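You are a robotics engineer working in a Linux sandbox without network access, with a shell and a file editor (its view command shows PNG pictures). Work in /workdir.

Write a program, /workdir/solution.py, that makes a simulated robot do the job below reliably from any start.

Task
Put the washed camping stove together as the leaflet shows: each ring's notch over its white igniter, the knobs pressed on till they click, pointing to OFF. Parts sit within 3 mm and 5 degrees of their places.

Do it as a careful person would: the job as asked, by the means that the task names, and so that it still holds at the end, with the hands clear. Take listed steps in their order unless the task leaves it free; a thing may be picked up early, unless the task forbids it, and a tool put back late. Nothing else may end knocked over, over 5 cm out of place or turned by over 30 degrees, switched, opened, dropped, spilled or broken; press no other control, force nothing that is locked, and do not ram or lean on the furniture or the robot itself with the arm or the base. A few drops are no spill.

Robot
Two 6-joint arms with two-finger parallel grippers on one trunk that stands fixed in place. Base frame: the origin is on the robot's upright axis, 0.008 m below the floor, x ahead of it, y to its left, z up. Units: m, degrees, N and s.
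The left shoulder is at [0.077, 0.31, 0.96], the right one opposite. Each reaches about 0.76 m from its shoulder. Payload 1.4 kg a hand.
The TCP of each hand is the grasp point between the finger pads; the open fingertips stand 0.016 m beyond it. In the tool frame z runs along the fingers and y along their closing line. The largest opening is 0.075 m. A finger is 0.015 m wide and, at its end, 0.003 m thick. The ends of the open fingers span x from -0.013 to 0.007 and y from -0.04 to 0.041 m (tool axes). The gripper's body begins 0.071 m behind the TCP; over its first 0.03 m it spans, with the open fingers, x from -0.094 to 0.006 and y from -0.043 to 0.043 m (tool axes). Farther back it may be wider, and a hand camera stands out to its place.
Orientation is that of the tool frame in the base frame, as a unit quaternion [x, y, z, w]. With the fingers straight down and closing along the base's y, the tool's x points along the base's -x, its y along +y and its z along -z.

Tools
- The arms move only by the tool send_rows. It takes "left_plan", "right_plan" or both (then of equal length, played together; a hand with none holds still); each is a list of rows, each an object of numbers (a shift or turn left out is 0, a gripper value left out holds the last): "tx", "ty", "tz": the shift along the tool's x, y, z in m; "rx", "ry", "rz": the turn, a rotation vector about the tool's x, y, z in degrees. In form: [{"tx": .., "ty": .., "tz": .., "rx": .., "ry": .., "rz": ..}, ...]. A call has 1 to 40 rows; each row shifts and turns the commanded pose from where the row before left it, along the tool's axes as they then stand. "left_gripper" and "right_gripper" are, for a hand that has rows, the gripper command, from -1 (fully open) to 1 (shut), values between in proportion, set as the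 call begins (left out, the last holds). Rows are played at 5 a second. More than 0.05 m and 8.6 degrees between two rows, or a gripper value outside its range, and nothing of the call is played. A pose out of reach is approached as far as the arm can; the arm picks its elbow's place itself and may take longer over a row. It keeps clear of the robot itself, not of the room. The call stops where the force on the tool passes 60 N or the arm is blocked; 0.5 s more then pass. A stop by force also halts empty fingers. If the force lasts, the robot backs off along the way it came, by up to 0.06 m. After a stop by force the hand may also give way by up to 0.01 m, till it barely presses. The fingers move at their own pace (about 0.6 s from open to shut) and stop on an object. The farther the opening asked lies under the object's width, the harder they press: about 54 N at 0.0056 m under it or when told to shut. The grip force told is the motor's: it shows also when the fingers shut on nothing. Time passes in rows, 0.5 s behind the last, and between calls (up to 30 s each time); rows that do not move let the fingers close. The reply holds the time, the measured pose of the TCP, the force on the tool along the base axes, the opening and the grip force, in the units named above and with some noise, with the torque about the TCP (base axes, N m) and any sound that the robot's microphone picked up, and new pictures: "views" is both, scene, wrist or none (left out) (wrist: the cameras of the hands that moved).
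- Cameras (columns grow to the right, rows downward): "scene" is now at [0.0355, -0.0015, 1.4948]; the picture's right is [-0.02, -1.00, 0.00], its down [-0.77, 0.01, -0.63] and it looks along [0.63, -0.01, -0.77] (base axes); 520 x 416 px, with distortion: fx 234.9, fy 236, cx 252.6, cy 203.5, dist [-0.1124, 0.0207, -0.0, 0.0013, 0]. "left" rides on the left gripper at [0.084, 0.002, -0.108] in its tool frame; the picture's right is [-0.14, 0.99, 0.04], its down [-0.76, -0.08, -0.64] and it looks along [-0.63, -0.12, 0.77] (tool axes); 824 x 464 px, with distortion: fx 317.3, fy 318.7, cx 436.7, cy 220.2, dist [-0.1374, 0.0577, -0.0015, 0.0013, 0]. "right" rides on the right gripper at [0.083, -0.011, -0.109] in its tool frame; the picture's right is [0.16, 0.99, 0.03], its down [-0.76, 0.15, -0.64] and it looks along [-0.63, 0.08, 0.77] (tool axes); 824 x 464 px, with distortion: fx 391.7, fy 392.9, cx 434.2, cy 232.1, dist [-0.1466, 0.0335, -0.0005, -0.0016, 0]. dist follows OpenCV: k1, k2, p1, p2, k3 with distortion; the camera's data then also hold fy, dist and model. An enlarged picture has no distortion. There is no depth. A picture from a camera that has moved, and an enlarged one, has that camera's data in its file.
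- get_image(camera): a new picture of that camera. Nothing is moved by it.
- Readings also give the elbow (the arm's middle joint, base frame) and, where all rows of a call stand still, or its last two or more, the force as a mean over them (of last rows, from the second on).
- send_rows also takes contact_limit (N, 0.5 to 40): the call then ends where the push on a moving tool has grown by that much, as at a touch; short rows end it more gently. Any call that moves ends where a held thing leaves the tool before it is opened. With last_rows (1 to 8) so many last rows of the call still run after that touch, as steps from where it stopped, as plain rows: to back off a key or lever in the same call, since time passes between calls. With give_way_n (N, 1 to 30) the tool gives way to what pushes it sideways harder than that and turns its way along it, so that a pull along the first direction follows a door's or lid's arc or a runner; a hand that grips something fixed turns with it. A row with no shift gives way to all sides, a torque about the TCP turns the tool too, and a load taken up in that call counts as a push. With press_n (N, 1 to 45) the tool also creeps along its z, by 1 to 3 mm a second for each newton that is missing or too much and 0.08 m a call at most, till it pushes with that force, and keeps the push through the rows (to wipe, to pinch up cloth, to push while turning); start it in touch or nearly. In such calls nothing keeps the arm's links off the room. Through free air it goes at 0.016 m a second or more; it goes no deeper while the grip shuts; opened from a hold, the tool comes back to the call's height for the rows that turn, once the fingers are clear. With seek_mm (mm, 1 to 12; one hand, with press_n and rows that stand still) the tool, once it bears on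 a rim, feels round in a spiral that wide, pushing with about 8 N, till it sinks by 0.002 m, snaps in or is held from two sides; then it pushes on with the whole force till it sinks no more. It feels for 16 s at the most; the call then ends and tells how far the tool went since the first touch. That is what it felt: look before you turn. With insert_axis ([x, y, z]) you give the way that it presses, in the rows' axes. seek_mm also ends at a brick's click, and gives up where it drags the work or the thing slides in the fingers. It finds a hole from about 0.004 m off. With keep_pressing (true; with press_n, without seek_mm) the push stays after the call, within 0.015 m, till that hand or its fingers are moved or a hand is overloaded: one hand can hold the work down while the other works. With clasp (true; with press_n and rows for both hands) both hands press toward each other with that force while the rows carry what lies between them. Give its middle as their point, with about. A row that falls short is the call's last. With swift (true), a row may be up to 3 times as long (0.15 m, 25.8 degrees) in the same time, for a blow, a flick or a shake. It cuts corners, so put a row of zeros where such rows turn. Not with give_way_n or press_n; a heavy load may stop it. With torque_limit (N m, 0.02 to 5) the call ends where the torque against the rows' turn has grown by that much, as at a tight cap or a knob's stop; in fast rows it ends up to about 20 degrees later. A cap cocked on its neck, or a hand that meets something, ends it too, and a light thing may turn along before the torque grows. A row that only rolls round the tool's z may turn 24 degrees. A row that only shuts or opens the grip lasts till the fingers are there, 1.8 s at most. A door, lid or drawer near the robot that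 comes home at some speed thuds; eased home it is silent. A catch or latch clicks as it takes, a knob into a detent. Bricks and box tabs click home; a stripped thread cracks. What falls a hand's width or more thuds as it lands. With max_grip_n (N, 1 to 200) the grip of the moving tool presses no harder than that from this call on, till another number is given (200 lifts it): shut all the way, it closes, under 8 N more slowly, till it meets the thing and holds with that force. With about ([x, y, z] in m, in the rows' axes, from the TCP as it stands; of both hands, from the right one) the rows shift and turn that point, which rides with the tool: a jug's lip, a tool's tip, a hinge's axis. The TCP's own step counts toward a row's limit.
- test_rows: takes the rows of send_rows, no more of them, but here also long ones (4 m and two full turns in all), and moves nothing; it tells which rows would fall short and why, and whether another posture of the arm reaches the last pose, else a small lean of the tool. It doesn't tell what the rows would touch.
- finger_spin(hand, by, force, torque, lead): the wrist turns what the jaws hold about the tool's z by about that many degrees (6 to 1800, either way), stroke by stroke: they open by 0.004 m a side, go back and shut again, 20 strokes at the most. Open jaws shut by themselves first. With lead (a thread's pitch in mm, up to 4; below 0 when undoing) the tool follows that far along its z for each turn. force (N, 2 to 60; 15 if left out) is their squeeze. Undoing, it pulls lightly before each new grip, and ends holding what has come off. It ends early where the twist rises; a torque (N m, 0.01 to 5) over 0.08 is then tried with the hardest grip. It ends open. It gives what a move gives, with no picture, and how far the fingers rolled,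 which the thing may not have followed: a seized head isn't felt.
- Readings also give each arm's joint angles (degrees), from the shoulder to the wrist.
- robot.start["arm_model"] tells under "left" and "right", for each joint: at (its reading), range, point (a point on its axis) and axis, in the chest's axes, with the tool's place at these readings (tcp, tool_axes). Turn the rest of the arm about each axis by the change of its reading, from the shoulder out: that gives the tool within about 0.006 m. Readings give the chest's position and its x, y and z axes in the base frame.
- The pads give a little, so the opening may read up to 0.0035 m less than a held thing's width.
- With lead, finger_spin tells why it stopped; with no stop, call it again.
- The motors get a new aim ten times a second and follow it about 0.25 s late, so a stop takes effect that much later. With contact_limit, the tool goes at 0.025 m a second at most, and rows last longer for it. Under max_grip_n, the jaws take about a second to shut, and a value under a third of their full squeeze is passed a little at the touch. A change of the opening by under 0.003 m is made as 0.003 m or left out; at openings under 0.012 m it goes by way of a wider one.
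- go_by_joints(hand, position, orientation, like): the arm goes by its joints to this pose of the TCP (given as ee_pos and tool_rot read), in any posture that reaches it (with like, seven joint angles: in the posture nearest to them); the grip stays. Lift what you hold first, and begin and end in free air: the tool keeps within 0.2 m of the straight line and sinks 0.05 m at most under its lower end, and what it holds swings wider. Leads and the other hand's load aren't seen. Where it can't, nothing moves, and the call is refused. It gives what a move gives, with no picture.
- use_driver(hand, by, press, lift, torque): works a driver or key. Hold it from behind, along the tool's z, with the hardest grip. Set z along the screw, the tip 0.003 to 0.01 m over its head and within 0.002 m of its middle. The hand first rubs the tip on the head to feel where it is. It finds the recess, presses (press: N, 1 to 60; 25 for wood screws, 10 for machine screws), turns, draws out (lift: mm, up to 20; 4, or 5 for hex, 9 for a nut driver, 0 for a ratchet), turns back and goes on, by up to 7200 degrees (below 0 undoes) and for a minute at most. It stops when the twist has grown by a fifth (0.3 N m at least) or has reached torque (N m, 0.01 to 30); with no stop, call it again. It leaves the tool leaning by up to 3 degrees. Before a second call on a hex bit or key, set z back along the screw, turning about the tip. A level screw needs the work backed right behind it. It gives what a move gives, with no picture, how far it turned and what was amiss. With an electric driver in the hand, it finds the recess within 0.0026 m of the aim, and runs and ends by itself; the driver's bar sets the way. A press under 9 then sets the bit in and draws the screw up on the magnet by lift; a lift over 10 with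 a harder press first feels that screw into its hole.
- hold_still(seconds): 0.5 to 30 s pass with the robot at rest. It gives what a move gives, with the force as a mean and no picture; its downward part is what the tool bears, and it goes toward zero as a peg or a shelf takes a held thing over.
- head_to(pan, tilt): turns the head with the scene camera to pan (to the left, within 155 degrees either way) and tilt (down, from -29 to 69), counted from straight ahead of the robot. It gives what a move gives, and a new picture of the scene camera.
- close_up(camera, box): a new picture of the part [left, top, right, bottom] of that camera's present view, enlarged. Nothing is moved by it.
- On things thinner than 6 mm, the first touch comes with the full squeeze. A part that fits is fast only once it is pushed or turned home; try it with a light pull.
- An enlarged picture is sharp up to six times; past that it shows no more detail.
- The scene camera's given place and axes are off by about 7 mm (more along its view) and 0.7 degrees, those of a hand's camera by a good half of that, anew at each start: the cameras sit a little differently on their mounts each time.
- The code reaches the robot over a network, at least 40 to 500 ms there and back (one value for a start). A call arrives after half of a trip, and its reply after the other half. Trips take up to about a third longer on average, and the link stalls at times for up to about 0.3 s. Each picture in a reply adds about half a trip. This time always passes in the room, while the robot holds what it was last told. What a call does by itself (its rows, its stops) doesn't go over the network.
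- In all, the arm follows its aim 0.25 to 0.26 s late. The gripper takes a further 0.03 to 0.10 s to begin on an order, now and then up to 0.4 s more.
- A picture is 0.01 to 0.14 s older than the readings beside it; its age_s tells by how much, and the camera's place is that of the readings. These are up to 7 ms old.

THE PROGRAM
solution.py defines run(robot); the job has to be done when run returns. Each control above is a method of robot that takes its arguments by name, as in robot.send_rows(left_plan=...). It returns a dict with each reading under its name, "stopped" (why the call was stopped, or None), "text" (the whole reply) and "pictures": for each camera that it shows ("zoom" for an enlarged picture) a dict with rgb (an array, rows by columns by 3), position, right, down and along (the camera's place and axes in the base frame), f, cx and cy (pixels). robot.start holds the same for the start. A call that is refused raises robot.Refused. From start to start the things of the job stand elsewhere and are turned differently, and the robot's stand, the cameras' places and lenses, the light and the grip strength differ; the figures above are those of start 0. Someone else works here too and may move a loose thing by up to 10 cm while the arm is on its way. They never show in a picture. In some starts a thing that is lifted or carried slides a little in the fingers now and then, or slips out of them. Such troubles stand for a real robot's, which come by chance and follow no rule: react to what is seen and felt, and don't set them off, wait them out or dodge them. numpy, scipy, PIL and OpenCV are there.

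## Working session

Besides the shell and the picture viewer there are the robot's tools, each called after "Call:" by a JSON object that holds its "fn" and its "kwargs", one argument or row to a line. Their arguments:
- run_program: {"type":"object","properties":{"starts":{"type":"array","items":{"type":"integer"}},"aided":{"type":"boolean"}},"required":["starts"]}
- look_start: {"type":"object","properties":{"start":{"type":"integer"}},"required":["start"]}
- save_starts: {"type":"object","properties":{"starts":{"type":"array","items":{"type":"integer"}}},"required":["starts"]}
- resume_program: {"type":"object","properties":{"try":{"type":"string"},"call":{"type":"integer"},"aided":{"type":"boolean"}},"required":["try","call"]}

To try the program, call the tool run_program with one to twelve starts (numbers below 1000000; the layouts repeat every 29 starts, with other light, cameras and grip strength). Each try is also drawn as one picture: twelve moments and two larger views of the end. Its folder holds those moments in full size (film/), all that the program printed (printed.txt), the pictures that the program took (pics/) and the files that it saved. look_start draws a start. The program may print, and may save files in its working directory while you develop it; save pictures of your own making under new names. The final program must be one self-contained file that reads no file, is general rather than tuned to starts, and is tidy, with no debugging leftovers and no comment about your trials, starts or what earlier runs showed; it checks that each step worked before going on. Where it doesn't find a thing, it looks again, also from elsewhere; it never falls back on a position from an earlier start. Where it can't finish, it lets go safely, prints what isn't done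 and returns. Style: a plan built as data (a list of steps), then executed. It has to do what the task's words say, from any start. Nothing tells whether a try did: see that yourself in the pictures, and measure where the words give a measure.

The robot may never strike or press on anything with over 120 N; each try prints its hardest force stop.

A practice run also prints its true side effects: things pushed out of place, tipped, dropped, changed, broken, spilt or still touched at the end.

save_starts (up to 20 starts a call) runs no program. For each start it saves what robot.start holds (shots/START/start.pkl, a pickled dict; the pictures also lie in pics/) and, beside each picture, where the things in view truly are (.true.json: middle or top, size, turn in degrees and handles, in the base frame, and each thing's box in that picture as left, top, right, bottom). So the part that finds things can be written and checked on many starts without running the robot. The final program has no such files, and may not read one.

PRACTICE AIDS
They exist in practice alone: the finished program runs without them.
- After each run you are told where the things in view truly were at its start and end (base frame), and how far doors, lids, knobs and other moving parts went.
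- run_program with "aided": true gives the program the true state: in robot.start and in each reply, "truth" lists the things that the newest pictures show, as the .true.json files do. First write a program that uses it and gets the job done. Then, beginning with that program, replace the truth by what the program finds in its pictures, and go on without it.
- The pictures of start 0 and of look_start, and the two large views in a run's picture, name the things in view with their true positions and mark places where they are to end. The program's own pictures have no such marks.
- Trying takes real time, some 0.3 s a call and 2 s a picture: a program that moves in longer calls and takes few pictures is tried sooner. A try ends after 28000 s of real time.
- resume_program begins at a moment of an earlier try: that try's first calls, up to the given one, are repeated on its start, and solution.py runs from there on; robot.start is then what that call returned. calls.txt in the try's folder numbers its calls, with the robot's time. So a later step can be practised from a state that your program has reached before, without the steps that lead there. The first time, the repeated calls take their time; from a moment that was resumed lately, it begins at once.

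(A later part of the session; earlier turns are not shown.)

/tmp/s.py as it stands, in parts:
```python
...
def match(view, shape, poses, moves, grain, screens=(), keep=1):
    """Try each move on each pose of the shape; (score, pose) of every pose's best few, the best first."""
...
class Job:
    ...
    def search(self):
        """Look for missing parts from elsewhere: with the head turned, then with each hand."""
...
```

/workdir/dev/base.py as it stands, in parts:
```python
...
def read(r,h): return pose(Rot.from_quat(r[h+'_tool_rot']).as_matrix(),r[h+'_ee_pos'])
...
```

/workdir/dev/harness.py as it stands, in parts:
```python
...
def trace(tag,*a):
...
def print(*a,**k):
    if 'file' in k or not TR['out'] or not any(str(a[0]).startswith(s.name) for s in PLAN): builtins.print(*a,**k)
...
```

```bash
cd /workdir && cat src/g_planning.py
```

```text
# ---------------------------------------------------------------- planning

LEANS = np.array([-10, 0, 10, 15, 20, 27, 34, 40, 45, 50, 55, 60, 65]) * DEG
STOP_COST = 4            # of putting a part down on its way, against the awkwardness of a grip
SWING_ROOM = 26          # millimetres between the open fingers and a bar that lies askew to them
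DROOP_ROOM = 70 * MM     # kept under a heavy part that may swivel down in the fingers
HOVER = 30 * MM          # a held part waits this far over the place where it is to stand
WAIST = {"ring": 18, "cap": 7, "knob": 5}    # the height at which a round part is widest
# The tilts in degrees at which a round part can come to rest, and the greatest from which it falls upright.
LYING = {"ring": (0, 48, 90, 180), "cap": (0, 180), "knob": (0, 88, 130, 180)}
TOPPLING = {"ring": 20, "cap": 80, "knob": 48}


@dataclass
class Grip:
    pose: np.ndarray         # of the tool, in the part's frame
    lean: float
    lever: float             # from the part's axis to the pads
    width: float
    opening: float
    cost: float


def pinch(point, heading, lean):
    """The tool pose whose fingertips reach down to a point and close on the upright line through it."""
    lowest = np.array([6.8 if lean >= 0 else -5.0, 0, 15.7]) * MM
    behind = 6 * MM * (np.cos(2 * lean) if lean >= 0 else -np.cos(3 * lean))
    return upright(point, heading) @ tool_pose((-behind, 0, 0), 0, lean) @ frame(origin=-lowest)


def grips_for(part, mm):
    """Every way to pinch an upright part, up to its symmetry."""
    around = np.arange(24) * 15
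    # headings, distance short of the part's axis, height of the fingertips, width, cost
    styles = {"ring": [(around[abs(wrapped(around, 180)) >= 30], 0, RING_SPIGOT + 3, 2 * part.radius, 0)],
              "cap": [([0], 0, 2, 2 * part.radius, 0), ([0], 0, CAP_SPIGOT + 0.3, 2 * part.radius, 8)],
              "knob": [([90, 270], 0, 14, 12, 0), (around, 0, 2.5, 2 * part.radius, 1.5)],
              "support": [([0], short, 33, 7.5, (short - 31) / 12) for short in (31, 37, 43, 50, POST)]}
    grips = []
    for (headings, short, height, width, cost), lean in itertools.product(styles[part.kind], LEANS):
        pose = pinch((-short * mm, 0, height * mm), 0, lean)
        cost += ((lean - 10 * DEG) / (30 * DEG)) ** 2
        plays = ((12, 0), (5, 2)) + ((SWING_ROOM, 0.3),) * (short == POST)
        grips += [Grip(turned, lean, short * mm, width * mm, width * mm + play * MM, cost + extra)
                  for turned in upright((0, 0, 0), np.multiply(headings, DEG)) @ pose for play, extra in plays]
    return grips


@functools.lru_cache(maxsize=None)
def hand_balls(opening):
    """Middles and radii of balls that stand for the fingers, the gripper's body and the camera."""
    sections, half, balls = np.array(FINGER_SECTIONS), opening / MM / 2, []
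    for z in (15.7, 7, -2, -11, -19, -27, -35, -44, -53, -66):
        _, back, front, inner, outer = (np.interp(z, sections[:, 0], column) for column in sections.T)
        balls += [(x, side * (half + y), z, (15.7 - z) / 25)
                  for x, y in ((back, outer), (front, inner), (front, outer)) for side in (1, -1)]
    balls += [(-88, side * (half + 14), -53, 12) for side in (1, -1)]
    balls += [(x, y, z, 16) for x in (-84, -4) for y in (-33, 0, 33) for z in (-72, -100)]
    balls += [(40, 0, -125, 18)] + [(x, y, z, 15) for x, z in ((77, -114), (91, -130)) for y in (-15, 15)]
    balls = np.array(balls) * MM
    return balls[:, :3], balls[:, 3]


def hand_gaps(world, poses, opening, moving=None):
    middles, radii = hand_balls(round(opening, 3))
    return (world.gaps(apply(poses, middles), moving) - radii).min(-1)


def grip_costs(world, arm, part, grips, places):
    """For the part at each place and each grip, how awkward that is for the arm; inf if it can't be done."""
    poses = places[..., None, :, :] @ np.array([grip.pose for grip in grips])
    openings = np.array([grip.opening for grip in grips])
    costs = np.full(poses.shape[:-2], np.inf)
    hopeful = Posture(arm.side, poses).leeway > 0
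    for opening in set(openings):
        chosen = hopeful & (openings == opening)
        if chosen.any():
            tools, places_of = np.unique(poses[chosen].round(6), axis=0, return_inverse=True)
            leeway = np.minimum(arm.leeway(tools), arm.leeway(raised(tools, HOVER)))
            gap, gap_above = (hand_gaps(world, raised(tools, lift), opening, part) for lift in (0, 10 * MM))
            awkward = 2 * np.exp(-abs(leeway) / (10 * DEG)) + 7 * np.exp(-abs(gap_above) / (3 * MM))
            costs[chosen] = np.where((leeway > 0) & (gap > 0), awkward, np.inf)[places_of.ravel()]
    return costs + [grip.cost for grip in grips]


def swung_places(world, part):
    """(cost, place) of a pan support that closing fingers would swing round one of its posts."""
    post, options = frame(origin=(-POST * world.mm, 0, 0)), []
    for quarter, swing in itertools.product(range(4), (-35, -25, -15, -8, 8, 15, 25, 35)):
        place = part.pose @ upright((0, 0, 0), quarter * np.pi / 2) @ post @ upright((0, 0, 0), swing * DEG) @ inv(post)
        if world.gaps(apply(place, level(part.outline, 5) * world.mm), part).min() > 0:
            options.append((6 + abs(swing) / 10, place))
    return options


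def overhang(world, points):
    """How far each point lies outside the ground that the things show to be table."""
    things = np.vstack([world.extent] + [world.body(part) for part in world.parts if not part.is_tumbled])
    sides = ConvexHull(things[:, :2]).equations
    return (points[..., :2] @ sides[:, :2].T + sides[:, 2]).max(-1)


def free_spots(world, part):
    """Level spots amid the other things or on the stove with room for the part, the handiest first."""
    spots = apply(world.stove, grid(0.6, 0.02, np.eye(3)[:2]))
    reach = norm(part.outline, axis=1).max() * world.mm
    spots = spots[overhang(world, spots) < -reach]
    spots[:, 2] = world.floor(spots)
    inside = grid(reach, 9 * MM, np.eye(2))
    disc = level(np.r_[circle(reach + 12 * MM, 24), inside[norm(inside, axis=1) < reach + 6 * MM]], 3 * MM)
    is_level = (world.floor(spots[:, None] + level(circle(reach), 0)) == spots[:, 2:]).all(1)
    spots = spots[is_level & (world.gaps(spots[:, None] + disc, part).min(1) > 0)]
    room = (world.gaps(spots[:, None] + level(circle(1.6 * reach + 0.02, 24), 3 * MM), part) > 0).mean(1)
    chosen = []
    for spot in spots[np.argsort(norm(spots - [0.35, 0, world.table], axis=1) - room)]:
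        if len(chosen) < 20 and all(norm(spot - other) > 0.06 for other in chosen):
            chosen.append(spot)
    return chosen


def resting_places(world, part):
    """Poses in which the part can be put down and taken anew: on free spots, or a short hop away."""
    yaws = np.arange(0, 360 / SYMMETRY[part.kind], 30) * DEG
    hops = frame(origin=level(np.r_[circle(0.02, 8), circle(0.045, 12)], 0)) @ part.pose
    feet = apply(hops, level(np.r_[part.outline, part.outline / 2], 10) * world.mm)
    is_clear = (world.gaps(feet, part) > 5 * MM) & (overhang(world, feet) < 0.01)
    is_on_table = part.pose[2, 3] < world.table + 0.01 and tilt_of(part.pose) < 3 * DEG
    return np.concatenate([upright(spot, yaws) for spot in free_spots(world, part)] + [hops[is_clear.all(1) & is_on_table]])


@dataclass
class Leg:
    """One carry: the arm takes the part, seen as at `source`, by this grip and stands it at `goal`."""
    part: Part
    arm: object
    grip: Grip
    source: np.ndarray
    goal: np.ndarray
    last: bool


def carrying_leg(world, arms, part, seat, shunned):
    """The first carry on the easiest way to the seat, with stops to change hands or grips where needed.

    With shunned points, the way begins with a stop that is clear of them.
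    """
    grips, count = grips_for(part, world.mm), SYMMETRY[part.kind]
    alike = upright((0, 0, 0), np.arange(count) * 2 * np.pi / count)

    def costs_at(places, amid):
        return np.concatenate([grip_costs(amid, arm, part, grips, places) for arm in arms], -1)

    options = [(0, part.pose @ turn) for turn in alike] + (swung_places(world, part) if part.kind == "support" else [])
    extra, sources = map(np.array, zip(*options))
    facts = [(grip.lean, grip.lever, grip.width, grip.opening) for grip in grips]
    leans, levers, widths, openings = np.array(facts * len(arms)).T
    variety = np.random.default_rng(part.tries).random(len(leans)) * np.clip(part.tries - 1, 0, 3)
    taking = costs_at(sources, world) + extra[:, None] + variety
    taking[np.ix_(extra > 0, openings < SWING_ROOM * MM)] = np.inf
    goals, roomy = (seat @ alike)[None], replace(world, margin=World.margin)
    standing = costs_at(goals, roomy) + np.clip(leans / (8 * DEG) - 5.5, 0, None) ** 2    # a flat hand sees little
    if part.kind == "knob":    # it is pressed on by its bar, best in a stiff posture
        tools = seat @ np.array([grip.pose for grip in grips])
        gives = np.concatenate([Posture(arm.side, tools).give(-40 * UP) for arm in arms])
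        standing += np.where(widths > part.radius * world.mm, np.inf, 5 * (gives / MOST_GIVE) ** 6)
    if part.kind == "support":    # it is heavy, and droops when it is held far from its middle
        standing += 3 * np.clip(levers / (5 * world.mm) - 7.2, 0, None) ** 2
    if shunned is not None or (taking.min(0) + standing[0].min(0)).min() > STOP_COST + 2:
        goals = np.r_[goals, resting_places(roomy, part)[:, None] @ alike]
        standing = np.concatenate([standing] + [costs_at(some, roomy) for some in np.array_split(goals[1:], 20)])
    easiest = standing.min(1)
    between = np.array([(row + easiest).min(1) for row in easiest]) + STOP_COST
    onward = np.r_[0, np.full(len(goals) - 1, np.inf)]
    for _ in range(3):
        onward = np.minimum(onward, (between + onward).min(1))
    if shunned is not None:
        apart = norm(goals[:, :1, :2, 3] - shunned[:, :2], axis=2).min(1)
        onward[0] = onward[apart < 1.4 * part.radius * world.mm + 0.01] = np.inf
    effort = 2 * WEIGHT[part.kind] * norm(goals[:, 0, :3, 3] - part.pose[:3, 3], axis=1) * (onward > 0)
    totals = taking.min(0) + easiest + (effort + onward)[:, None]
    stop, choice = np.unravel_index(totals.argmin(), totals.shape)
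    if np.isinf(totals[stop, choice]):
        return None
    return Leg(part, arms[choice // len(grips)], grips[choice % len(grips)], sources[taking[:, choice].argmin()],
               goals[stop][standing[stop][:, choice].argmin()], stop == 0)


def resting_on(world, part, poses, height):
    """The poses, raised or lowered till the part just touches a level plane."""
    return raised(poses, height - apply(poses, part.hull * world.mm)[..., 2].min(-1))


def righting_leg(world, arms, part):
    """A carry that swings a tumbled part round the closing line, as far toward upright as a hand can."""
    def lying(waist, bearing, tilt):
        return upright(waist, bearing) @ frame(rotation((0, tilt, 0))) @ raised(np.eye(4), -WAIST[part.kind] * world.mm)

    waist, tilt = apply(part.pose, UP * WAIST[part.kind] * world.mm), tilt_of(part.pose)
    width, around = 2 * part.radius * world.mm, np.arange(0, 360, 15) * DEG
    styles = itertools.product((0, np.pi), np.r_[-36, -31, -26:65:9] * DEG, ((7, 0), (3, 3), (0.5, 8)), ((12, 0), (5, 2)))
    grips = [Grip(inv(lying(0, 0, tilt)) @ pinch(-depth * MM * UP, heading, lean), lean, 0, width, width + play * MM,
                  shallow + tight) for heading, lean, (depth, shallow), (play, tight) in styles]
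    sources = lying(waist, np.arctan2(part.pose[1, 2], part.pose[0, 2]) + around, tilt)
    askew = norm(sources[:, :3, 2] - part.pose[:3, 2], axis=1)    # the closing pads put a little of that right
    roomy, goals, remaining = replace(world, margin=World.margin), [], []
    for rank, spot in enumerate(free_spots(roomy, part)):
        for end in np.r_[np.linspace(0, TOPPLING[part.kind], 6), LYING[part.kind][1:]]:
            topple = part.radius * world.mm * np.sin(end * DEG) ** 2 * (end <= TOPPLING[part.kind])
            goals += list(resting_on(world, part, upright(spot, around[::2]) @ lying((topple, 0, 0), 0, end * DEG), spot[2]))
            remaining += [end / 6 + 3 * STOP_COST * (end > TOPPLING[part.kind]) + rank / 5] * len(around[::2])
    legs = [(np.inf, None)]
    for arm in arms:
        taking = grip_costs(world, arm, part, grips, sources) + (20 * askew + 100 * (askew > 0.4))[:, None]
        for grip, costs in zip(grips, taking.T):
            if costs.min() < np.inf:
                totals = grip_costs(roomy, arm, part, [grip], np.array(goals))[:, 0] + remaining + costs.min()
                legs.append((totals.min(), Leg(part, arm, grip, sources[costs.argmin()], goals[totals.argmin()], False)))
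    return min(legs, key=lambda pair: pair[0])[1]


def next_leg(world, arms, part, seat, shunned=None):
    """The next carry for the sake of a part: what lies over it goes first, and it is stood up before it travels."""
    if above := world.lying_over(part):
        return next_leg(world, arms, above[-1], world.seat(above[-1].kind, world.bay_for(above[-1])), world.body(part))
    return righting_leg(world, arms, part) if part.is_tumbled else carrying_leg(world, arms, part, seat, shunned)


def clearing_leg(world, arms, part, seat):
    """A carry that takes another loose part out of the way of the hand that is to fetch this one."""
    fixed = [other for other in world.parts if other.bay is not None or other is part]
    wish = next_leg(replace(world, parts=fixed), arms, part, seat)
    for other in world.parts:
        if wish and other not in fixed:
            tool, opening = wish.source @ wish.grip.pose, wish.grip.opening
            if hand_gaps(replace(world, parts=[other]), tool, opening) < 0:
                shunned = apply(tool, hand_balls(opening)[0])
                return next_leg(world, arms, other, world.seat(other.kind, world.bay_for(other)), shunned)
    return None


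def plan_leg(world, arms, part, seat):
    """What to carry next; only where all else fails may the hand brush past things."""
    for margin in World.margin - np.arange(4) * 3 * MM:
        errand = replace(world, margin=margin), arms, part, seat
        if leg := next_leg(*errand) or clearing_leg(*errand):
            trace("margin", margin)  #DEV
            return leg
    return None


def sweep(side, start, goal):
    """Closely spaced tool poses that swing round the shoulder from one pose to another."""
    ends, shoulder = np.array([start, goal]), SHOULDER * [1, side, 0]
    swings = Posture(side, ends).angles[:, 0]
    local = inv(upright(shoulder, swings)) @ ends
    headings = np.arctan2(-local[:, 0, 1], local[:, 1, 1])
    leans = inv(upright(local[:, :3, 3], headings)) @ local
    values = np.c_[swings, headings, local[:, :3, 3], [np.zeros(6), offset(*leans)]]
    turn = abs(np.diff(swings + headings)[0]) + norm(values[1, 5:])
    values = np.linspace(*values, 2 + int(max(norm(goal[:3, 3] - start[:3, 3]) / 0.025, turn / (7 * DEG))))
    return upright(shoulder, values[:, 0]) @ upright(values[:, 2:5], values[:, 1]) @ nudged(leans[0], values[:, 5:])


def within_reach(side, poses, bend=JOINT_LIMITS[0, 2] + 5 * DEG):
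    """Each pose, drawn toward the shoulder till the arm gets there with its elbow bent so far."""
    inward = unit((SHOULDER * [1, side, 0] - poses[..., :3, 3]) * [1, 1, 0])
    drawn_in = frame(origin=np.multiply.outer(np.arange(18) * 0.008, inward)) @ poses
    postures = Posture(side, drawn_in)
    leeway = np.minimum(postures.leeway, postures.angles[..., 2] - bend).clip(max=0)
    return np.take_along_axis(drawn_in, leeway.argmax(0)[None, ..., None, None], 0)[0]


def vantage(side, tool):
    """A pose over a grip from which the camera looks down on the part; a flat hand is tipped up for it."""
    excess = max(np.pi - tilt_of(tool) - 34 * DEG, 0)
    return within_reach(side, raised(tool, HOVER + 0.15 * excess) @ frame(rotation((0, excess, 0))), 56 * DEG)


def clear_path(world, arm, goal, opening):
    """A way for the hand and what it holds, no higher than the things below it call for."""
    path, lifts = sweep(arm.side, arm.pose, goal), np.arange(25) * 0.01
    poses = within_reach(arm.side, raised(path, lifts[:, None]))
    gaps, room, growth = hand_gaps(world, poses, opening, arm.load), 0.05, 0.12
    if arm.load:
        body = np.r_[arm.load.hull, level(arm.load.outline / 2, 0)] * world.mm
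        gaps = np.minimum(gaps, world.gaps(apply(poses @ arm.hold, body), arm.load).min(-1))
        room, growth = 0.025 + max(0.008 * WEIGHT[arm.load.kind], DROOP_ROOM * arm.may_droop), 0.4
    steps = np.arange(len(path)) * growth * room
    wanted = np.minimum(np.minimum(gaps[0, 0] + steps, gaps[0, -1] + steps[::-1]), room)
    needed = lifts[np.minimum(gaps, wanted).argmax(0)]
    tops = maximum_filter1d(np.where(needed > 0, path[:, 2, 3] + needed, 0), 3)
    tops = np.minimum(np.maximum.accumulate(tops), np.maximum.accumulate(tops[::-1])[::-1])
    chosen = np.clip(np.round((tops - path[:, 2, 3]) / lifts[1]), 0, len(lifts) - 1).astype(int)
    up, down = poses[:chosen[0], 0], poses[:chosen[-1], -1]
    return np.r_[up[2::2], poses[chosen, np.arange(len(path))], down[2::2][::-1], [goal]]


def way_out(world, part):
    """The level shift, if any, that frees a part from under the stove or the edge of a neighbour."""
    ways = level(np.vstack([circle(length * MM, 12) for length in range(0, 45, 8)]), 0)
    gaps = world.gaps(apply(part.pose, level(part.outline, 20) * world.mm) + ways[:, None], part).min(1)
    is_hemmed_in = gaps[0] < 6 * MM and part.pose[2, 3] < world.table + 0.01
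    return ways[np.argmax(np.minimum(gaps, 9 * MM) - norm(ways, axis=1) / 10)] * is_hemmed_in


def viewpoints(world, arm, count=6):
    """Tool poses, well apart in every joint, from which the hand's camera sees the stove."""
    poses = []
    for x, lean, swing, span in itertools.product((-170, -85, 0, 85, 170), (5, 20, 35), (-45, 0, 45), (0.22, 0.28, 0.34)):
        target = world.on_stove(x, -30, 0)[:3, 3]
        heading = np.arctan2(*(target - SHOULDER * [1, arm.side, 1])[1::-1])
        pose = tool_pose((0, 0, 0), heading + swing * DEG, lean * DEG)
        poses.append(frame(pose[:3, :3], target - apply(pose @ arm.mount, span * unit(np.array([0, -0.25, 1])))))
    poses = np.array(poses)
    poses = poses[(Posture(arm.side, poses).leeway > 8 * DEG) & (poses[:, 2, 3] > world.stove[2, 3] + 0.09)]
    angles, chosen = Posture(arm.side, poses).angles * [3, 2, 1, 1, 1, 0.5], [poses[:, 2, 3].argmax()]
    while len(chosen) < count:
        chosen.append(norm(angles[:, None] - angles[chosen], axis=2).min(1).argmax())
    return poses[chosen]


def lookouts(world, arm):
    """Tool poses from which the hand's camera overlooks its side of the table, and behind things."""
    shoulder = upright(SHOULDER * [1, arm.side, 0], arm.side * np.array([25, -5, -35]) * DEG)
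    return [swing @ tool_pose((out, 0, world.table + 0.26), 0, lean * DEG)
            for swing in shoulder for out, lean in ((0.27, 8), (0.44, 24))]
```

```bash
cd /workdir && cat dev/harness.py
```

```text
# exec'd after the sources: tracing, recording, replay
import traceback
TR=dict(out=None,truth={},n=0,job=None,moves=[],states={},looks=[],dir='.',pics=True,W=None)
def fmt(v):
    if isinstance(v,Fit): return f'[sh {v.share:.2f} q {v.quality:.2f} n {v.count}]'
    if isinstance(v,np.ndarray) and v.shape==(6,): return '('+' '.join(f'{x:.1f}' for x in show(v))+')'
    if isinstance(v,(float,np.floating)): return f'{v:.4g}'
    if isinstance(v,Arm): return v.name[0].upper()
    if isinstance(v,Leg): return f'{v.arm.name} lean {np.arccos(-v.grip.pose[2,2])/DEG:.0f} w {v.grip.width*1e3:.1f} open {v.grip.opening*1e3:.0f} head {np.arctan2(-v.grip.pose[0,1],v.grip.pose[1,1])/DEG:.0f} from {v.source[:2,3]} to {v.goal[:2,3]} last {v.last}'
    return str(v)
def say(*a): print(TR['n'],*map(fmt,a),file=TR['out'],flush=True)
def vs_truth(w,part,pose):
    if TR['W'] is None: return ''
    P=TR['W']@inv(w.stove)@pose;c=apply(P,[0,0,HEIGHT[part.kind]/2*w.mm])
    T=[t for t in TR['truth'] if t['name'].split()[-1]==part.kind]
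    if not T: return ''
    t=min(T,key=lambda t:norm(t['centre']-c))
    return f"truth-est {((t['centre']-c)*1e3).round(1)} yaw {wrapped(t['yaw']-yaw_of(P)/DEG,360/SYMMETRY[part.kind]) if part.kind!='cap' else 0:.1f} tilt {t['tilt']}/{tilt_of(P)/DEG:.1f}"
def snap(tag,view,items,screens):
    if TR['pics']: cv2.imwrite(f"{TR['dir']}/o{TR['n']:03d}_{tag}.jpg",overlay(view,items,screens=screens)[...,::-1])
def bare(k):
    o=Look.__new__(Look);o.whole,*o.tiles=[copy.copy(v) for v in k.views]
    for v in o.views: v.cache={}
    return o
def keep_state(tag=''):
    j=TR['job'];strip=lambda o:{k:(v if k!='tidy_look' else bare(v) if v and tag=='SETBACK' else None) for k,v in o.__dict__.items() if k not in('robot','views','details','arms','head')}
    TR['states'][TR['n']]=pickle.dumps((strip(j),strip(j.head),[strip(a) for a in j.arms],TR['W'],TR.get('s')))
def resumed_job(robot,at=None):
    d,n=at or open('/workdir/dev/resume.txt').read().split();S=pickle.load(open(glob.glob(f'/workdir/runs/{d}')[0]+'/states.pkl','rb'))
    a,b,c,TR['W'],TR['s']=pickle.loads(S[int(n)])
    def mk(C,d,**k): o=C.__new__(C);o.__dict__.update(d,**k);return o
    TR['job']=mk(Job,a,head=mk(Head,b,robot=robot,views=[],details=[]),arms=[mk(Arm,x,robot=robot) for x in c]);return TR['job']
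def trace(tag,*a):
    if tag in('leg','survey','SETBACK','scale'): keep_state(tag)
    if tag=='send':
        arm,n,opt,r=a;TR['moves'].append((TR['n'],arm.name,arm.command,arm.reading,str(arm.load),arm.force,list(opt)))
        snd=[l for l in r['text'].splitlines() if 'sound' in l.lower() or 'hear' in l.lower()]
        say('  .',arm,n,'lag',offset(arm.reading,arm.command),'F',arm.force.round(0),'w',arm.width,opt or '',r['stopped'] or '',snd or '')
    elif tag=='stove':
        say(tag,*a[:3])
        if a[1].share<.8 or TR.get('all'): snap(tag,a[3][0],[(TR['job'].world.shape(),a[1].pose)],a[4])
    elif tag=='scale':
        say(tag,a[0].world.scale,TR.get('s'))
    elif tag=='survey':
        w=a[0].world
        for p in w.parts: say('  :',str(p),p.pose[:3,3],p.bay,vs_truth(w,p,p.pose))
        say('missing',[str(p) for p in a[0].missing])
    elif tag in('spot','hold'):
        job,arm,part,r,views=a;w=job.world
        say(tag,str(part),r,'moved',offset(part.pose if tag=='spot' else arm.pose@arm.hold,r.pose),vs_truth(w,part,r.pose))
        snap(tag,views[-1],[(w.shape(part),r.pose)],[arm.fingers()])
        TR['looks'].append(dict(n=TR['n'],tag=tag,kind=part.kind,size=part.size,view={k:v for k,v in views[-1].__dict__.items() if k not in('rgb','cache')},pose=r.pose,guess=part.pose,truth=TR['truth'],W=TR['W'],stove=w.stove,scale=w.scale,sizes=w.sizes,tool=arm.pose,width=arm.width,parts=[(p.kind,p.size,p.pose,p.bay) for p in w.parts if p is not part]))
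    else: say(tag,*a)
def heed(o):
    if o.get('truth'):
        TR['truth']=o['truth'];W,s=true_stove(o['truth'])
        if W is not None and TR['W'] is None: TR['W'],TR['s']=W,s
class Rec:
    def __init__(s,r): s.r=r;s.start=r.start;s.Refused=r.Refused;s.log=[('start',{},r.start)];heed(r.start)
    def __getattr__(s,n):
        def g(**k):
            TR['n']+=1;o=getattr(s.r,n)(**k);heed(o)
            s.log.append((n,k,{**o,'pictures':{c:{a:b for a,b in p.items() if a!='rgb'} for c,p in o.get('pictures',{}).items()}}));return o
        return g
def pic_files(d,log):
    fs=sorted(glob.glob(d+'/pics/*.png'),key=lambda f:int(os.path.basename(f).split('_')[0]));fs=[f for f in fs if not os.path.basename(f).startswith('000_')]
    idx=[i for i,l in enumerate(log) if i and l[2].get('pictures')]
    fs=fs[-len(idx):]
    return dict(zip(idx,fs))
class Replay:
    class Refused(Exception): pass
    def __init__(s,d,stop=10**9):
        s.d=d;s.log=pickle.load(open(d+'/log.pkl','rb'));s.start=s.log[0][2];s.stop=stop;heed(s.start)
        s.files=pic_files(d,s.log)
    def __getattr__(s,n):
        def g(**k):
            i=TR['n']+1;L=s.log
            if i>=min(len(L),s.stop): raise KeyboardInterrupt(f'replay ends at {i} {n}')
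            sc=lambda j:0<j<len(L) and L[j][0]=='close_up' and L[j][1]['camera']=='scene'
            if n=='close_up' and k['camera']=='scene':
                lo=hi=i if sc(i) else i-1
                while sc(lo-1): lo-=1
                while sc(hi+1): hi+=1
                i=min(range(lo,hi+1),key=lambda j:norm(np.subtract(L[j][1]['box'],k['box'])));TR['n']=max(TR['n'],i)
            else:
                while sc(i): i+=1
                if n=='send_rows' and L[i][0]!=n: i-=1
                while n!='send_rows' and L[i][0]=='send_rows': i+=1
                if L[i][0]!=n: raise KeyboardInterrupt(f'replay ends at {i} {n}')
                TR['n']=i
            o=s.log[i][2];heed(o)
            return {**o,'pictures':{c:{**p,'rgb':np.array(PIL.Image.open(s.files[i]).convert('RGB'))} for c,p in o['pictures'].items()}}
        return g
_init=Job.__init__
def _keep(s,r):
    if r.start['time_s']>0:
        s.__dict__=resumed_job(r).__dict__;s.upset=any(a.load for a in s.arms)
        if not hasattr(s,'tidy_look'): d,n=open('/workdir/dev/resume.txt').read().split();s.tidy_look=head_look(d,int(n),s)
    else: _init(s,r)
    TR['job']=s
Job.__init__=_keep
def dev_run(robot,main=None):
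    r=Rec(robot);TR['out']=open('trace.txt','w');t=time.process_time()
    try: (main or run)(r)
    except Exception: e=traceback.format_exc();say(e);print(e[-300:])
    pickle.dump(r.log,open('log.pkl','wb'));pickle.dump(TR['moves'],open('moves.pkl','wb'));pickle.dump(TR['looks'],open('looks.pkl','wb'));pickle.dump(TR['states'],open('states.pkl','wb'));print('cpu',round(time.process_time()-t))

def looks(pattern,want=lambda l:True):
    for d in sorted(glob.glob(f'/workdir/runs/{pattern}*')):
        if not os.path.exists(d+'/looks.pkl'): continue
        F=pic_files(d,pickle.load(open(d+'/log.pkl','rb')))
        for l in pickle.load(open(d+'/looks.pkl','rb')):
            if want(l):
                v=View.__new__(View);v.__dict__=dict(l['view'],rgb=np.array(PIL.Image.open(F[l['n']]).convert('RGB')),cache={});l['view']=v;l['run']=os.path.basename(d)
                l['world']=World(l['stove'],l['scale'],l['sizes'],[Part(*p) for p in l['parts']]);l['part']=Part(l['kind'],l['size'],l['guess']);l['fingers']=(finger_shape(round(l['width'],3)),l['tool'])
                yield l

def state(run,n=None):
    S=pickle.load(open(glob.glob(f'/workdir/runs/{run}')[0]+'/states.pkl','rb'));n=sorted(S)[1] if n is None else n
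    return resumed_job(None,(run,n))
import builtins
def print(*a,**k):
    if 'file' in k or not TR['out'] or not any(str(a[0]).startswith(s.name) for s in PLAN): builtins.print(*a,**k)
def crop_look(l,pose=None,w=170,h=110):
    v=l['view'];pose=l['pose'] if pose is None else pose
    im=overlay(v,[(l['world'].shape(l['part']),pose)],screens=[l['fingers']]);c=np.clip(v.project(l['guess'][:3,3]).astype(int),[w,h],v.size-[w,h])
    im=cv2.resize(im,(2*w,2*h),interpolation=cv2.INTER_AREA) if v.focal[0]>500 or l['kind']=='support' else im[c[1]-h:c[1]+h,c[0]-w:c[0]+w].copy()
    cv2.putText(im,f"{l['run'][9:]}/{l['n']}",(2,14),0,.5,(0,0,255));return im
def head_look(run,n,job):
    """the head look that ended at or before call n"""
    d=glob.glob(f'/workdir/runs/{run}')[0];L=pickle.load(open(d+'/log.pkl','rb'));F=pic_files(d,L)
    i=max(k for k in range(n+1) if L[k][0]=='get_image' and L[k][1]['camera']=='scene');V=[]
    while i<len(L) and (not V or L[i][0]=='close_up'):
        p=list(L[i][2]['pictures'].values())[0];v=View({**p,'rgb':np.array(PIL.Image.open(F[i]).convert('RGB'))});v.pose=v.told@job.head.tilt_error;V.append(v);i+=1
    k=Look.__new__(Look);k.whole,k.tiles,k.details=V[0],V[1:4],V[4:];k.truth=next((L[q][2]['truth'] for q in range(i-len(V),-1,-1) if len(L[q][2].get('truth') or [])>=13),None)
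    k.enlarged=lambda px,z:k.tiles[int(np.clip(px[0]//174,0,2))];return k
```

```bash
cd /workdir && cat src/c_models.py | sed -n 1,119p; ls runs/062_start206 | grep -E "^o(6[0-9][0-9]|7[0-9][0-9])" ; cat dev/mont.py
```

```text
# ---------------------------------------------------------------- the stove, its parts and the fingers

# Nominal millimetres. The stove's frame lies in the middle of its top plate, x to the right, y to the back.
STOVE_HALF, STOVE_HEIGHT = (240, 120), 58.2
BAYS, BURNER_Y, SPINDLE_Y = (-155, 0, 155), 33.6, -86.4
WELL_HALF, WELL_DEPTH, SPINDLE_WIDTH = 65.5, 4.9, 6
BURNER_TOP, IGNITER_TOP, SPINDLE_TOP, COLLAR_TOP = 7.6, 18, 12.7, 2.7
DOTS = ((-24.9, -86.35, 3.84), (-17.0, -107.85, 2.26))
RING_RADIUS = {"small": 19, "medium": 23, "large": 27}
RING_SLOTS = {"small": 16, "medium": 19, "large": 22}
RING_SPIGOT, RING_TOP, NOTCH, CAP_SPIGOT, POST = 11, 25, 7, 5, 59
PADS = (0, 0, 10 * MM)    # where the fingers bear on what they hold, in the tool frame
# Cuts through a finger, in the tool frame: z, back x, front x, inner y, outer y.
FINGER_SECTIONS = ((-53, -80, 6.6, 2.4, 24.7), (-35, -49.9, 6.6, 2.4, 17.25), (-11, -28.8, 6.6, 0.55, 7.3),
                   (15, -6.3, 6.8, 0, 2.5), (16.2, -3.95, 5.0, 0, 2.45))


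def stove_shape(sizes):
    shape = Shape(tint=(0.0, 0.8, 0.2))
    wall = np.array([[-60, WELL_HALF, -WELL_DEPTH], [60, WELL_HALF, -WELL_DEPTH],
                     [60, WELL_HALF, -0.4], [-60, WELL_HALF, -0.4]])
    for x, size in zip(BAYS, sizes):
        radius, middle = RING_RADIUS[size] + 0.9, (x, BURNER_Y)
        for dx, y, dot_radius in DOTS:
            shape.add_mark(level(circle(dot_radius, 20, (x + dx, y)), 0))
        shape.add_mark(level([[x, -66.42], [x + 4.36, -58.26], [x - 4.36, -58.26]], 0), pieces=5)
        for side in range(4):
            shape.add_mark(apply(upright([*middle, 0], side * np.pi / 2), wall), pieces=16, sides=[0, 2])
        shape.add_loft([level(circle(radius, 48, middle), z) for z in (-WELL_DEPTH, 8.0)],
                       (LIGHT, SHADED, LIGHT), solid=False)
        shape.add_block(np.vstack([level(circle(radius, 12, middle), z) for z in (-WELL_DEPTH, 7.0)]))
        add_bore(shape, radius / 2 + 0.15, 8.1, middle)
    shape.add_block(np.vstack([level(rectangle(-240, 240, -119, 120), z) for z in (-STOVE_HEIGHT, -WELL_DEPTH - 0.5)]))
    return shape


def add_bore(shape, radius, z, middle=(0, 0)):
    """The mouth of a round hole, whose far wall shows darker than the face around it."""
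    rim, inward = level(circle(radius, 32, middle), z), -level(circle(1, 32), 0)
    shape.add_edges(rim, np.roll(rim, -1, 0), (inward, inward), (SHADED, LIGHT))


def slot_angles(size):
    """Where a ring's flame slots lie, counted from its notch."""
    first = np.arcsin(NOTCH / 2 / RING_RADIUS[size]) + 12.2 * DEG
    return np.linspace(first, 2 * np.pi - first, RING_SLOTS[size])


def ring_shape(size):
    """A burner ring standing on its spigot, with the notch toward -y."""
    shape, radius = Shape(), RING_RADIUS[size]
    side = np.array([[radius + 0.1, y, z] for y, z in rectangle(-0.8, 0.8, 20.3, RING_TOP)])
    top = level(rectangle(radius - 1.9, radius + 0.1, -0.8, 0.8), RING_TOP)
    for angle in slot_angles(size):
        turn = upright((0, 0, 0), angle - np.pi / 2)
        shape.add_mark(apply(turn, top), sides=[0, 2, 3])
        shape.add_mark(apply(turn, side), sides=[1, 3], pieces=2)
        shape.add_mark(apply(turn, side), sides=[0])
    shape.add_mark(level(circle(radius / 2 - 4.0, 24), 18.2))
    add_bore(shape, radius - 8.15, RING_TOP - 0.45)
    profile = [(radius / 2, 0.3), (radius / 2, RING_SPIGOT), (radius, RING_SPIGOT), (radius, RING_TOP - 0.2),
               (radius - 8.15, RING_TOP - 0.2), (radius - 8.15, 18.2)]
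    shape.add_loft([level(circle(size), z) for size, z in profile], LIGHT, pieces=(1, 3), solid=False)
    inner, outer = circle(radius - 7.8, 12), circle(radius - 0.5, 12)
    for i in range(12):
        wall = np.array([inner[i - 1], inner[i], outer[i], outer[i - 1]])
        shape.add_block(np.r_[level(wall, RING_SPIGOT), level(wall, RING_TOP - 0.3)])
    shape.add_block(np.r_[level(circle(radius / 2, 12), 0), level(circle(radius / 2, 12), 17)])
    shape.add_block(np.r_[level(inner, RING_SPIGOT), level(inner, 17)])
    return shape


def cap_shape(size):
    shape, radius = Shape(), RING_RADIUS[size] + 2
    shape.add_turned([(radius, CAP_SPIGOT), (radius, 9.15), (radius - 1, 9.9), (radius * 0.6, 10.6), (1, 11)],
                     corners=64)
    shape.add_turned([(radius - 11.2, 0.4), (radius - 11.2, CAP_SPIGOT - 0.1)], corners=48)
    return shape


def knob_shape():
    """A knob with its white pointer toward +y."""
    def bar(radius, z):
        corner = circle(radius, 8, (3.2, 13.25))[:3]
        half = np.r_[corner, corner[::-1] * [-1, 1]]
        return level(np.r_[half, -half], z)

    shape = Shape()
    shape.add_turned([(3.3, 3), (3.3, 0.4), (18, 0.4), (18, 9.55), (16, 11.75)], corners=48)
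    shape.add_loft([bar(2.77, 11), bar(2.77, 21.85), bar(1.96, 23.8), bar(0.3, 24.6)], pieces=(3, 3))
    shape.add_mark(level(rectangle(-1.57, 1.57, 1.9, 14.1), 25), LIGHT, pieces=5)
    return shape


def support_shape():
    shape = Shape()
    bars = ((rectangle(57.75, 64.25, -64.25, 64.25), 0.3, 6.95, (14, 1)),
            (rectangle(54.1, 64.0, -3.75, 3.75), 2.0, 44.2, (1, 6)),
            (rectangle(21.6, 64.0, -3.75, 3.75), 36.3, 44.2, (6, 2)))
    for side, (outline, foot, top, pieces) in itertools.product(range(4), bars):
        turn = upright((0, 0, 0), side * np.pi / 2)
        shape.add_loft([apply(turn, level(outline, z)) for z in (foot, top)], pieces=pieces)
    shape.edges = shape.edges[norm(shape.edges[:, 3:6], axis=1) > 1.0 * MM]
    return shape


@functools.lru_cache(maxsize=None)
def finger_shape(width):
    """Both fingers and the body behind them, in the tool frame."""
    shape, half = Shape(), width / MM / 2
    for side in (1, -1):
        stack = [level(rectangle(back, front, *sorted([side * (half + inner), side * (half + outer)])), z)
                 for z, back, front, inner, outer in FINGER_SECTIONS]
        shape.add_loft(stack, pieces=(3, 10), solid=False)
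        for lower, upper in zip(stack, stack[1:]):
            shape.add_block(np.r_[lower, upper])
    shape.edges = shape.edges[(shape.edges[:, 2] > -52.9 * MM) & (shape.edges[:, 0] > -40 * MM)]
    shape.add_block(np.vstack([level(rectangle(-96, 7, -half - 27, half + 27), z) for z in (-200, -54)]))
    return shape
o606_spot.jpg
o608_spot.jpg
o630_spot.jpg
o632_spot.jpg
o655_spot.jpg
o657_spot.jpg
o685_stove.jpg
o686_spot.jpg
o688_stove.jpg
o689_spot.jpg
o698_stove.jpg
o699_hold.jpg
o713_stove.jpg
o714_spot.jpg
o721_spot.jpg
o723_spot.jpg
import sys,numpy as np,PIL.Image as I
def mont(fs,out,n=3,scale=1):
    L=[np.array(I.open(f).convert('RGB')) if isinstance(f,str) else f for f in fs]
    h=max(a.shape[0] for a in L);w=max(a.shape[1] for a in L)
    L=[np.pad(a,((0,h-a.shape[0]),(0,w-a.shape[1]),(0,0))) for a in L]
    while len(L)%n: L.append(L[0]*0)
    im=I.fromarray(np.vstack([np.hstack(L[i:i+n]) for i in range(0,len(L),n)]))
    if scale!=1: im=im.resize((int(im.width*scale),int(im.height*scale)),I.LANCZOS)
    im.save(out)
if __name__=='__main__':
    mont(sys.argv[4:],sys.argv[1],int(sys.argv[2]),float(sys.argv[3]))
```

```bash
cd /workdir/runs/062_start206 && python ../../dev/mont.py /workdir/v/m206.png 2 0.75 o608_spot.jpg o632_spot.jpg o657_spot.jpg o723_spot.jpg
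```

```text
(no output)
```

View /workdir/v/m206.png

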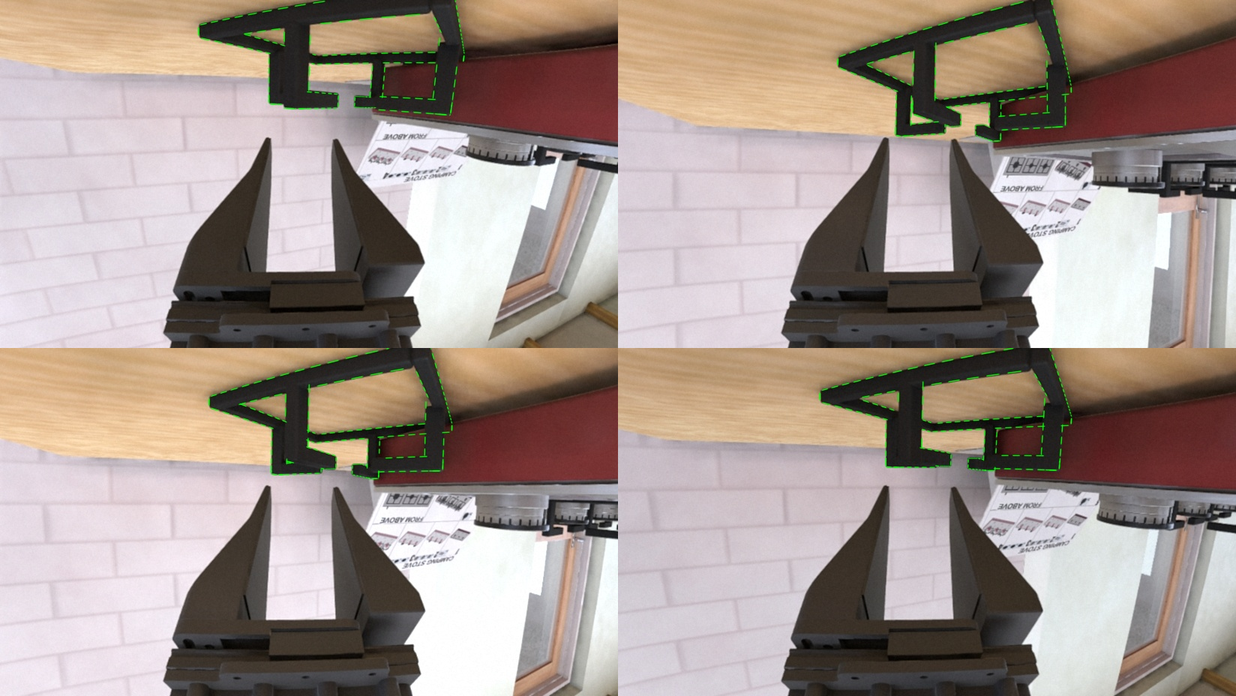

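```bash
cd /workdir && cat > dev/k15.py <<'EOF'
import glob,re,os
for d in sorted(glob.glob('/workdir/runs/0[3-9]*')):
    f=d+'/trace.txt'
    if not os.path.exists(f): continue
    L=open(f).read().splitlines()
    for i,l in enumerate(L):
        if re.search(r' leg support .* open 3[0-9] ',l):
            nxt=next((m for m in L[i+1:] if re.match(r'\d+ (width|SETBACK|leg)',m)),'')
            j=L.index(nxt) if nxt else i
            h=next((m for m in L[j:j+30] if ' hold ' in m),'')
            print(os.path.basename(d),re.sub(r'leg support|w 7\.\d|head -0','',l),'|',nxt[:26],'|',re.sub(r'.*moved (\(.*\)).*',r'\1',h))
EOF
python dev/k15.py | tail -50
```

```text
035_start17 535  2 right lean 55  open 33  from [ 0.77 -0.14] to [ 0.66 -0.18] last False | 546 width 0.007 0.007006 | (3.2 1.3 0.6 0.2 -0.1 1.8)
035_start3 808  2 right lean 55  open 34  from [ 0.77 -0.13] to [0.69 0.05] last True | 819 width 0.0166 0.007881 | 
035_start3 828  2 right lean 55  open 34  from [ 0.76 -0.13] to [0.69 0.05] last True | 839 width 0.0166 0.007881 | 
035_start3 848  2 right lean 65  open 34  from [ 0.74 -0.11] to [ 0.71 -0.14] last False | 863 width 0.0082 0.007881 | (1.0 0.4 -0.7 -0.9 -0.3 -0.9)
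044_start0 554  1 left lean 50  open 33  from [0.76 0.44] to [0.7  0.46] last False | 567 width 0.0075 0.007222 | (0.7 0.8 -0.2 0.1 0.0 0.6)
044_start3 547  2 right lean 55  open 34  from [ 0.77 -0.13] to [0.7  0.05] last True | 559 width 0.0161 0.007881 | 
044_start3 568  2 right lean 55  open 34  from [ 0.76 -0.13] to [0.7  0.05] last True | 585 width 0.0166 0.007881 | 
051_start32 553  2 right lean 45  open 34  from [ 0.76 -0.13] to [ 0.71 -0.14] last False | 566 width 0.0162 0.007908 | 
051_start39 423  2 right lean 55  open 33  from [ 0.77 -0.07] to [ 0.6  -0.06] last False | 436 width 0.0076 0.007229 | (4.0 2.9 1.5 -0.2 0.1 0.3)
051_start46 727  2 right lean 55  open 33  from [ 0.77 -0.14] to [ 0.66 -0.18] last False | 737 width 0.0074 0.007002 | (2.4 -0.3 0.2 -0.2 0.0 -0.5)
052_start58 550  1 left lean 50  open 33  from [0.75 0.45] to [0.67 0.47] last False | 560 width 0.0073 0.007228 | (3.0 1.1 0.3 0.0 -0.1 0.1)
058_start119 597  2 right lean 65  open 34  from [ 0.77 -0.14] to [ 0.72 -0.15] last False | 607 width 0.0118 0.007906 | 
058_start126 440  2 right lean 60  open 33  from [ 0.75 -0.02] to [ 0.71 -0.07] last False | 452 width 0.0072 0.007242 | (2.9 -0.1 0.3 -0.1 0.1 -0.0)
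058_start133 579  2 right lean 55  open 33  from [ 0.77 -0.15] to [ 0.66 -0.19] last False | 589 width 0.007 0.007009 | (3.0 -1.4 0.1 -0.8 -0.3 -1.0)
058_start148 656  2 right lean 60  open 34  from [ 0.76 -0.13] to [ 0.71 -0.15] last False | 666 width 0.013 0.007909 | 
058_start148 714  2 right lean 50  open 34  from [ 0.74 -0.13] to [0.69 0.05] last True | 727 width 0.0083 0.007909 | (2.0 0.1 0.4 0.0 -0.1 -0.2)
058_start174 681  1 left lean 50  open 33  from [0.77 0.43] to [0.71 0.45] last False | 694 width 0.0075 0.007222 | (3.6 2.0 1.1 0.2 -0.1 0.2)
061_start119 233  2 right lean 50  open 34  from [ 0.77 -0.14] to [0.69 0.04] last True | 246 width 0.0131 0.007906 | 
062_start206 603  2 right lean 65  open 34  from [ 0.76 -0.14] to [ 0.71 -0.15] last False | 614 width 0 0.007922 | 
062_start206 627  2 right lean 50  open 34  from [ 0.78 -0.13] to [0.68 0.05] last True | 637 width 0 0.007922 | 
062_start206 647  2 right lean 55  open 34  from [ 0.78 -0.12] to [0.69 0.05] last True | 673 width 0 0.007922 | 
062_start206 714  2 right lean 60  open 34  from [ 0.8  -0.12] to [ 0.66 -0.17] last False | 733 width 0 0.007922 | 
062_start220 565  2 right lean 55  open 33  from [ 0.78 -0.13] to [ 0.71 -0.17] last False | 576 width 0.0069 0.007003 | (5.9 -0.1 1.0 0.2 0.4 0.2)
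```

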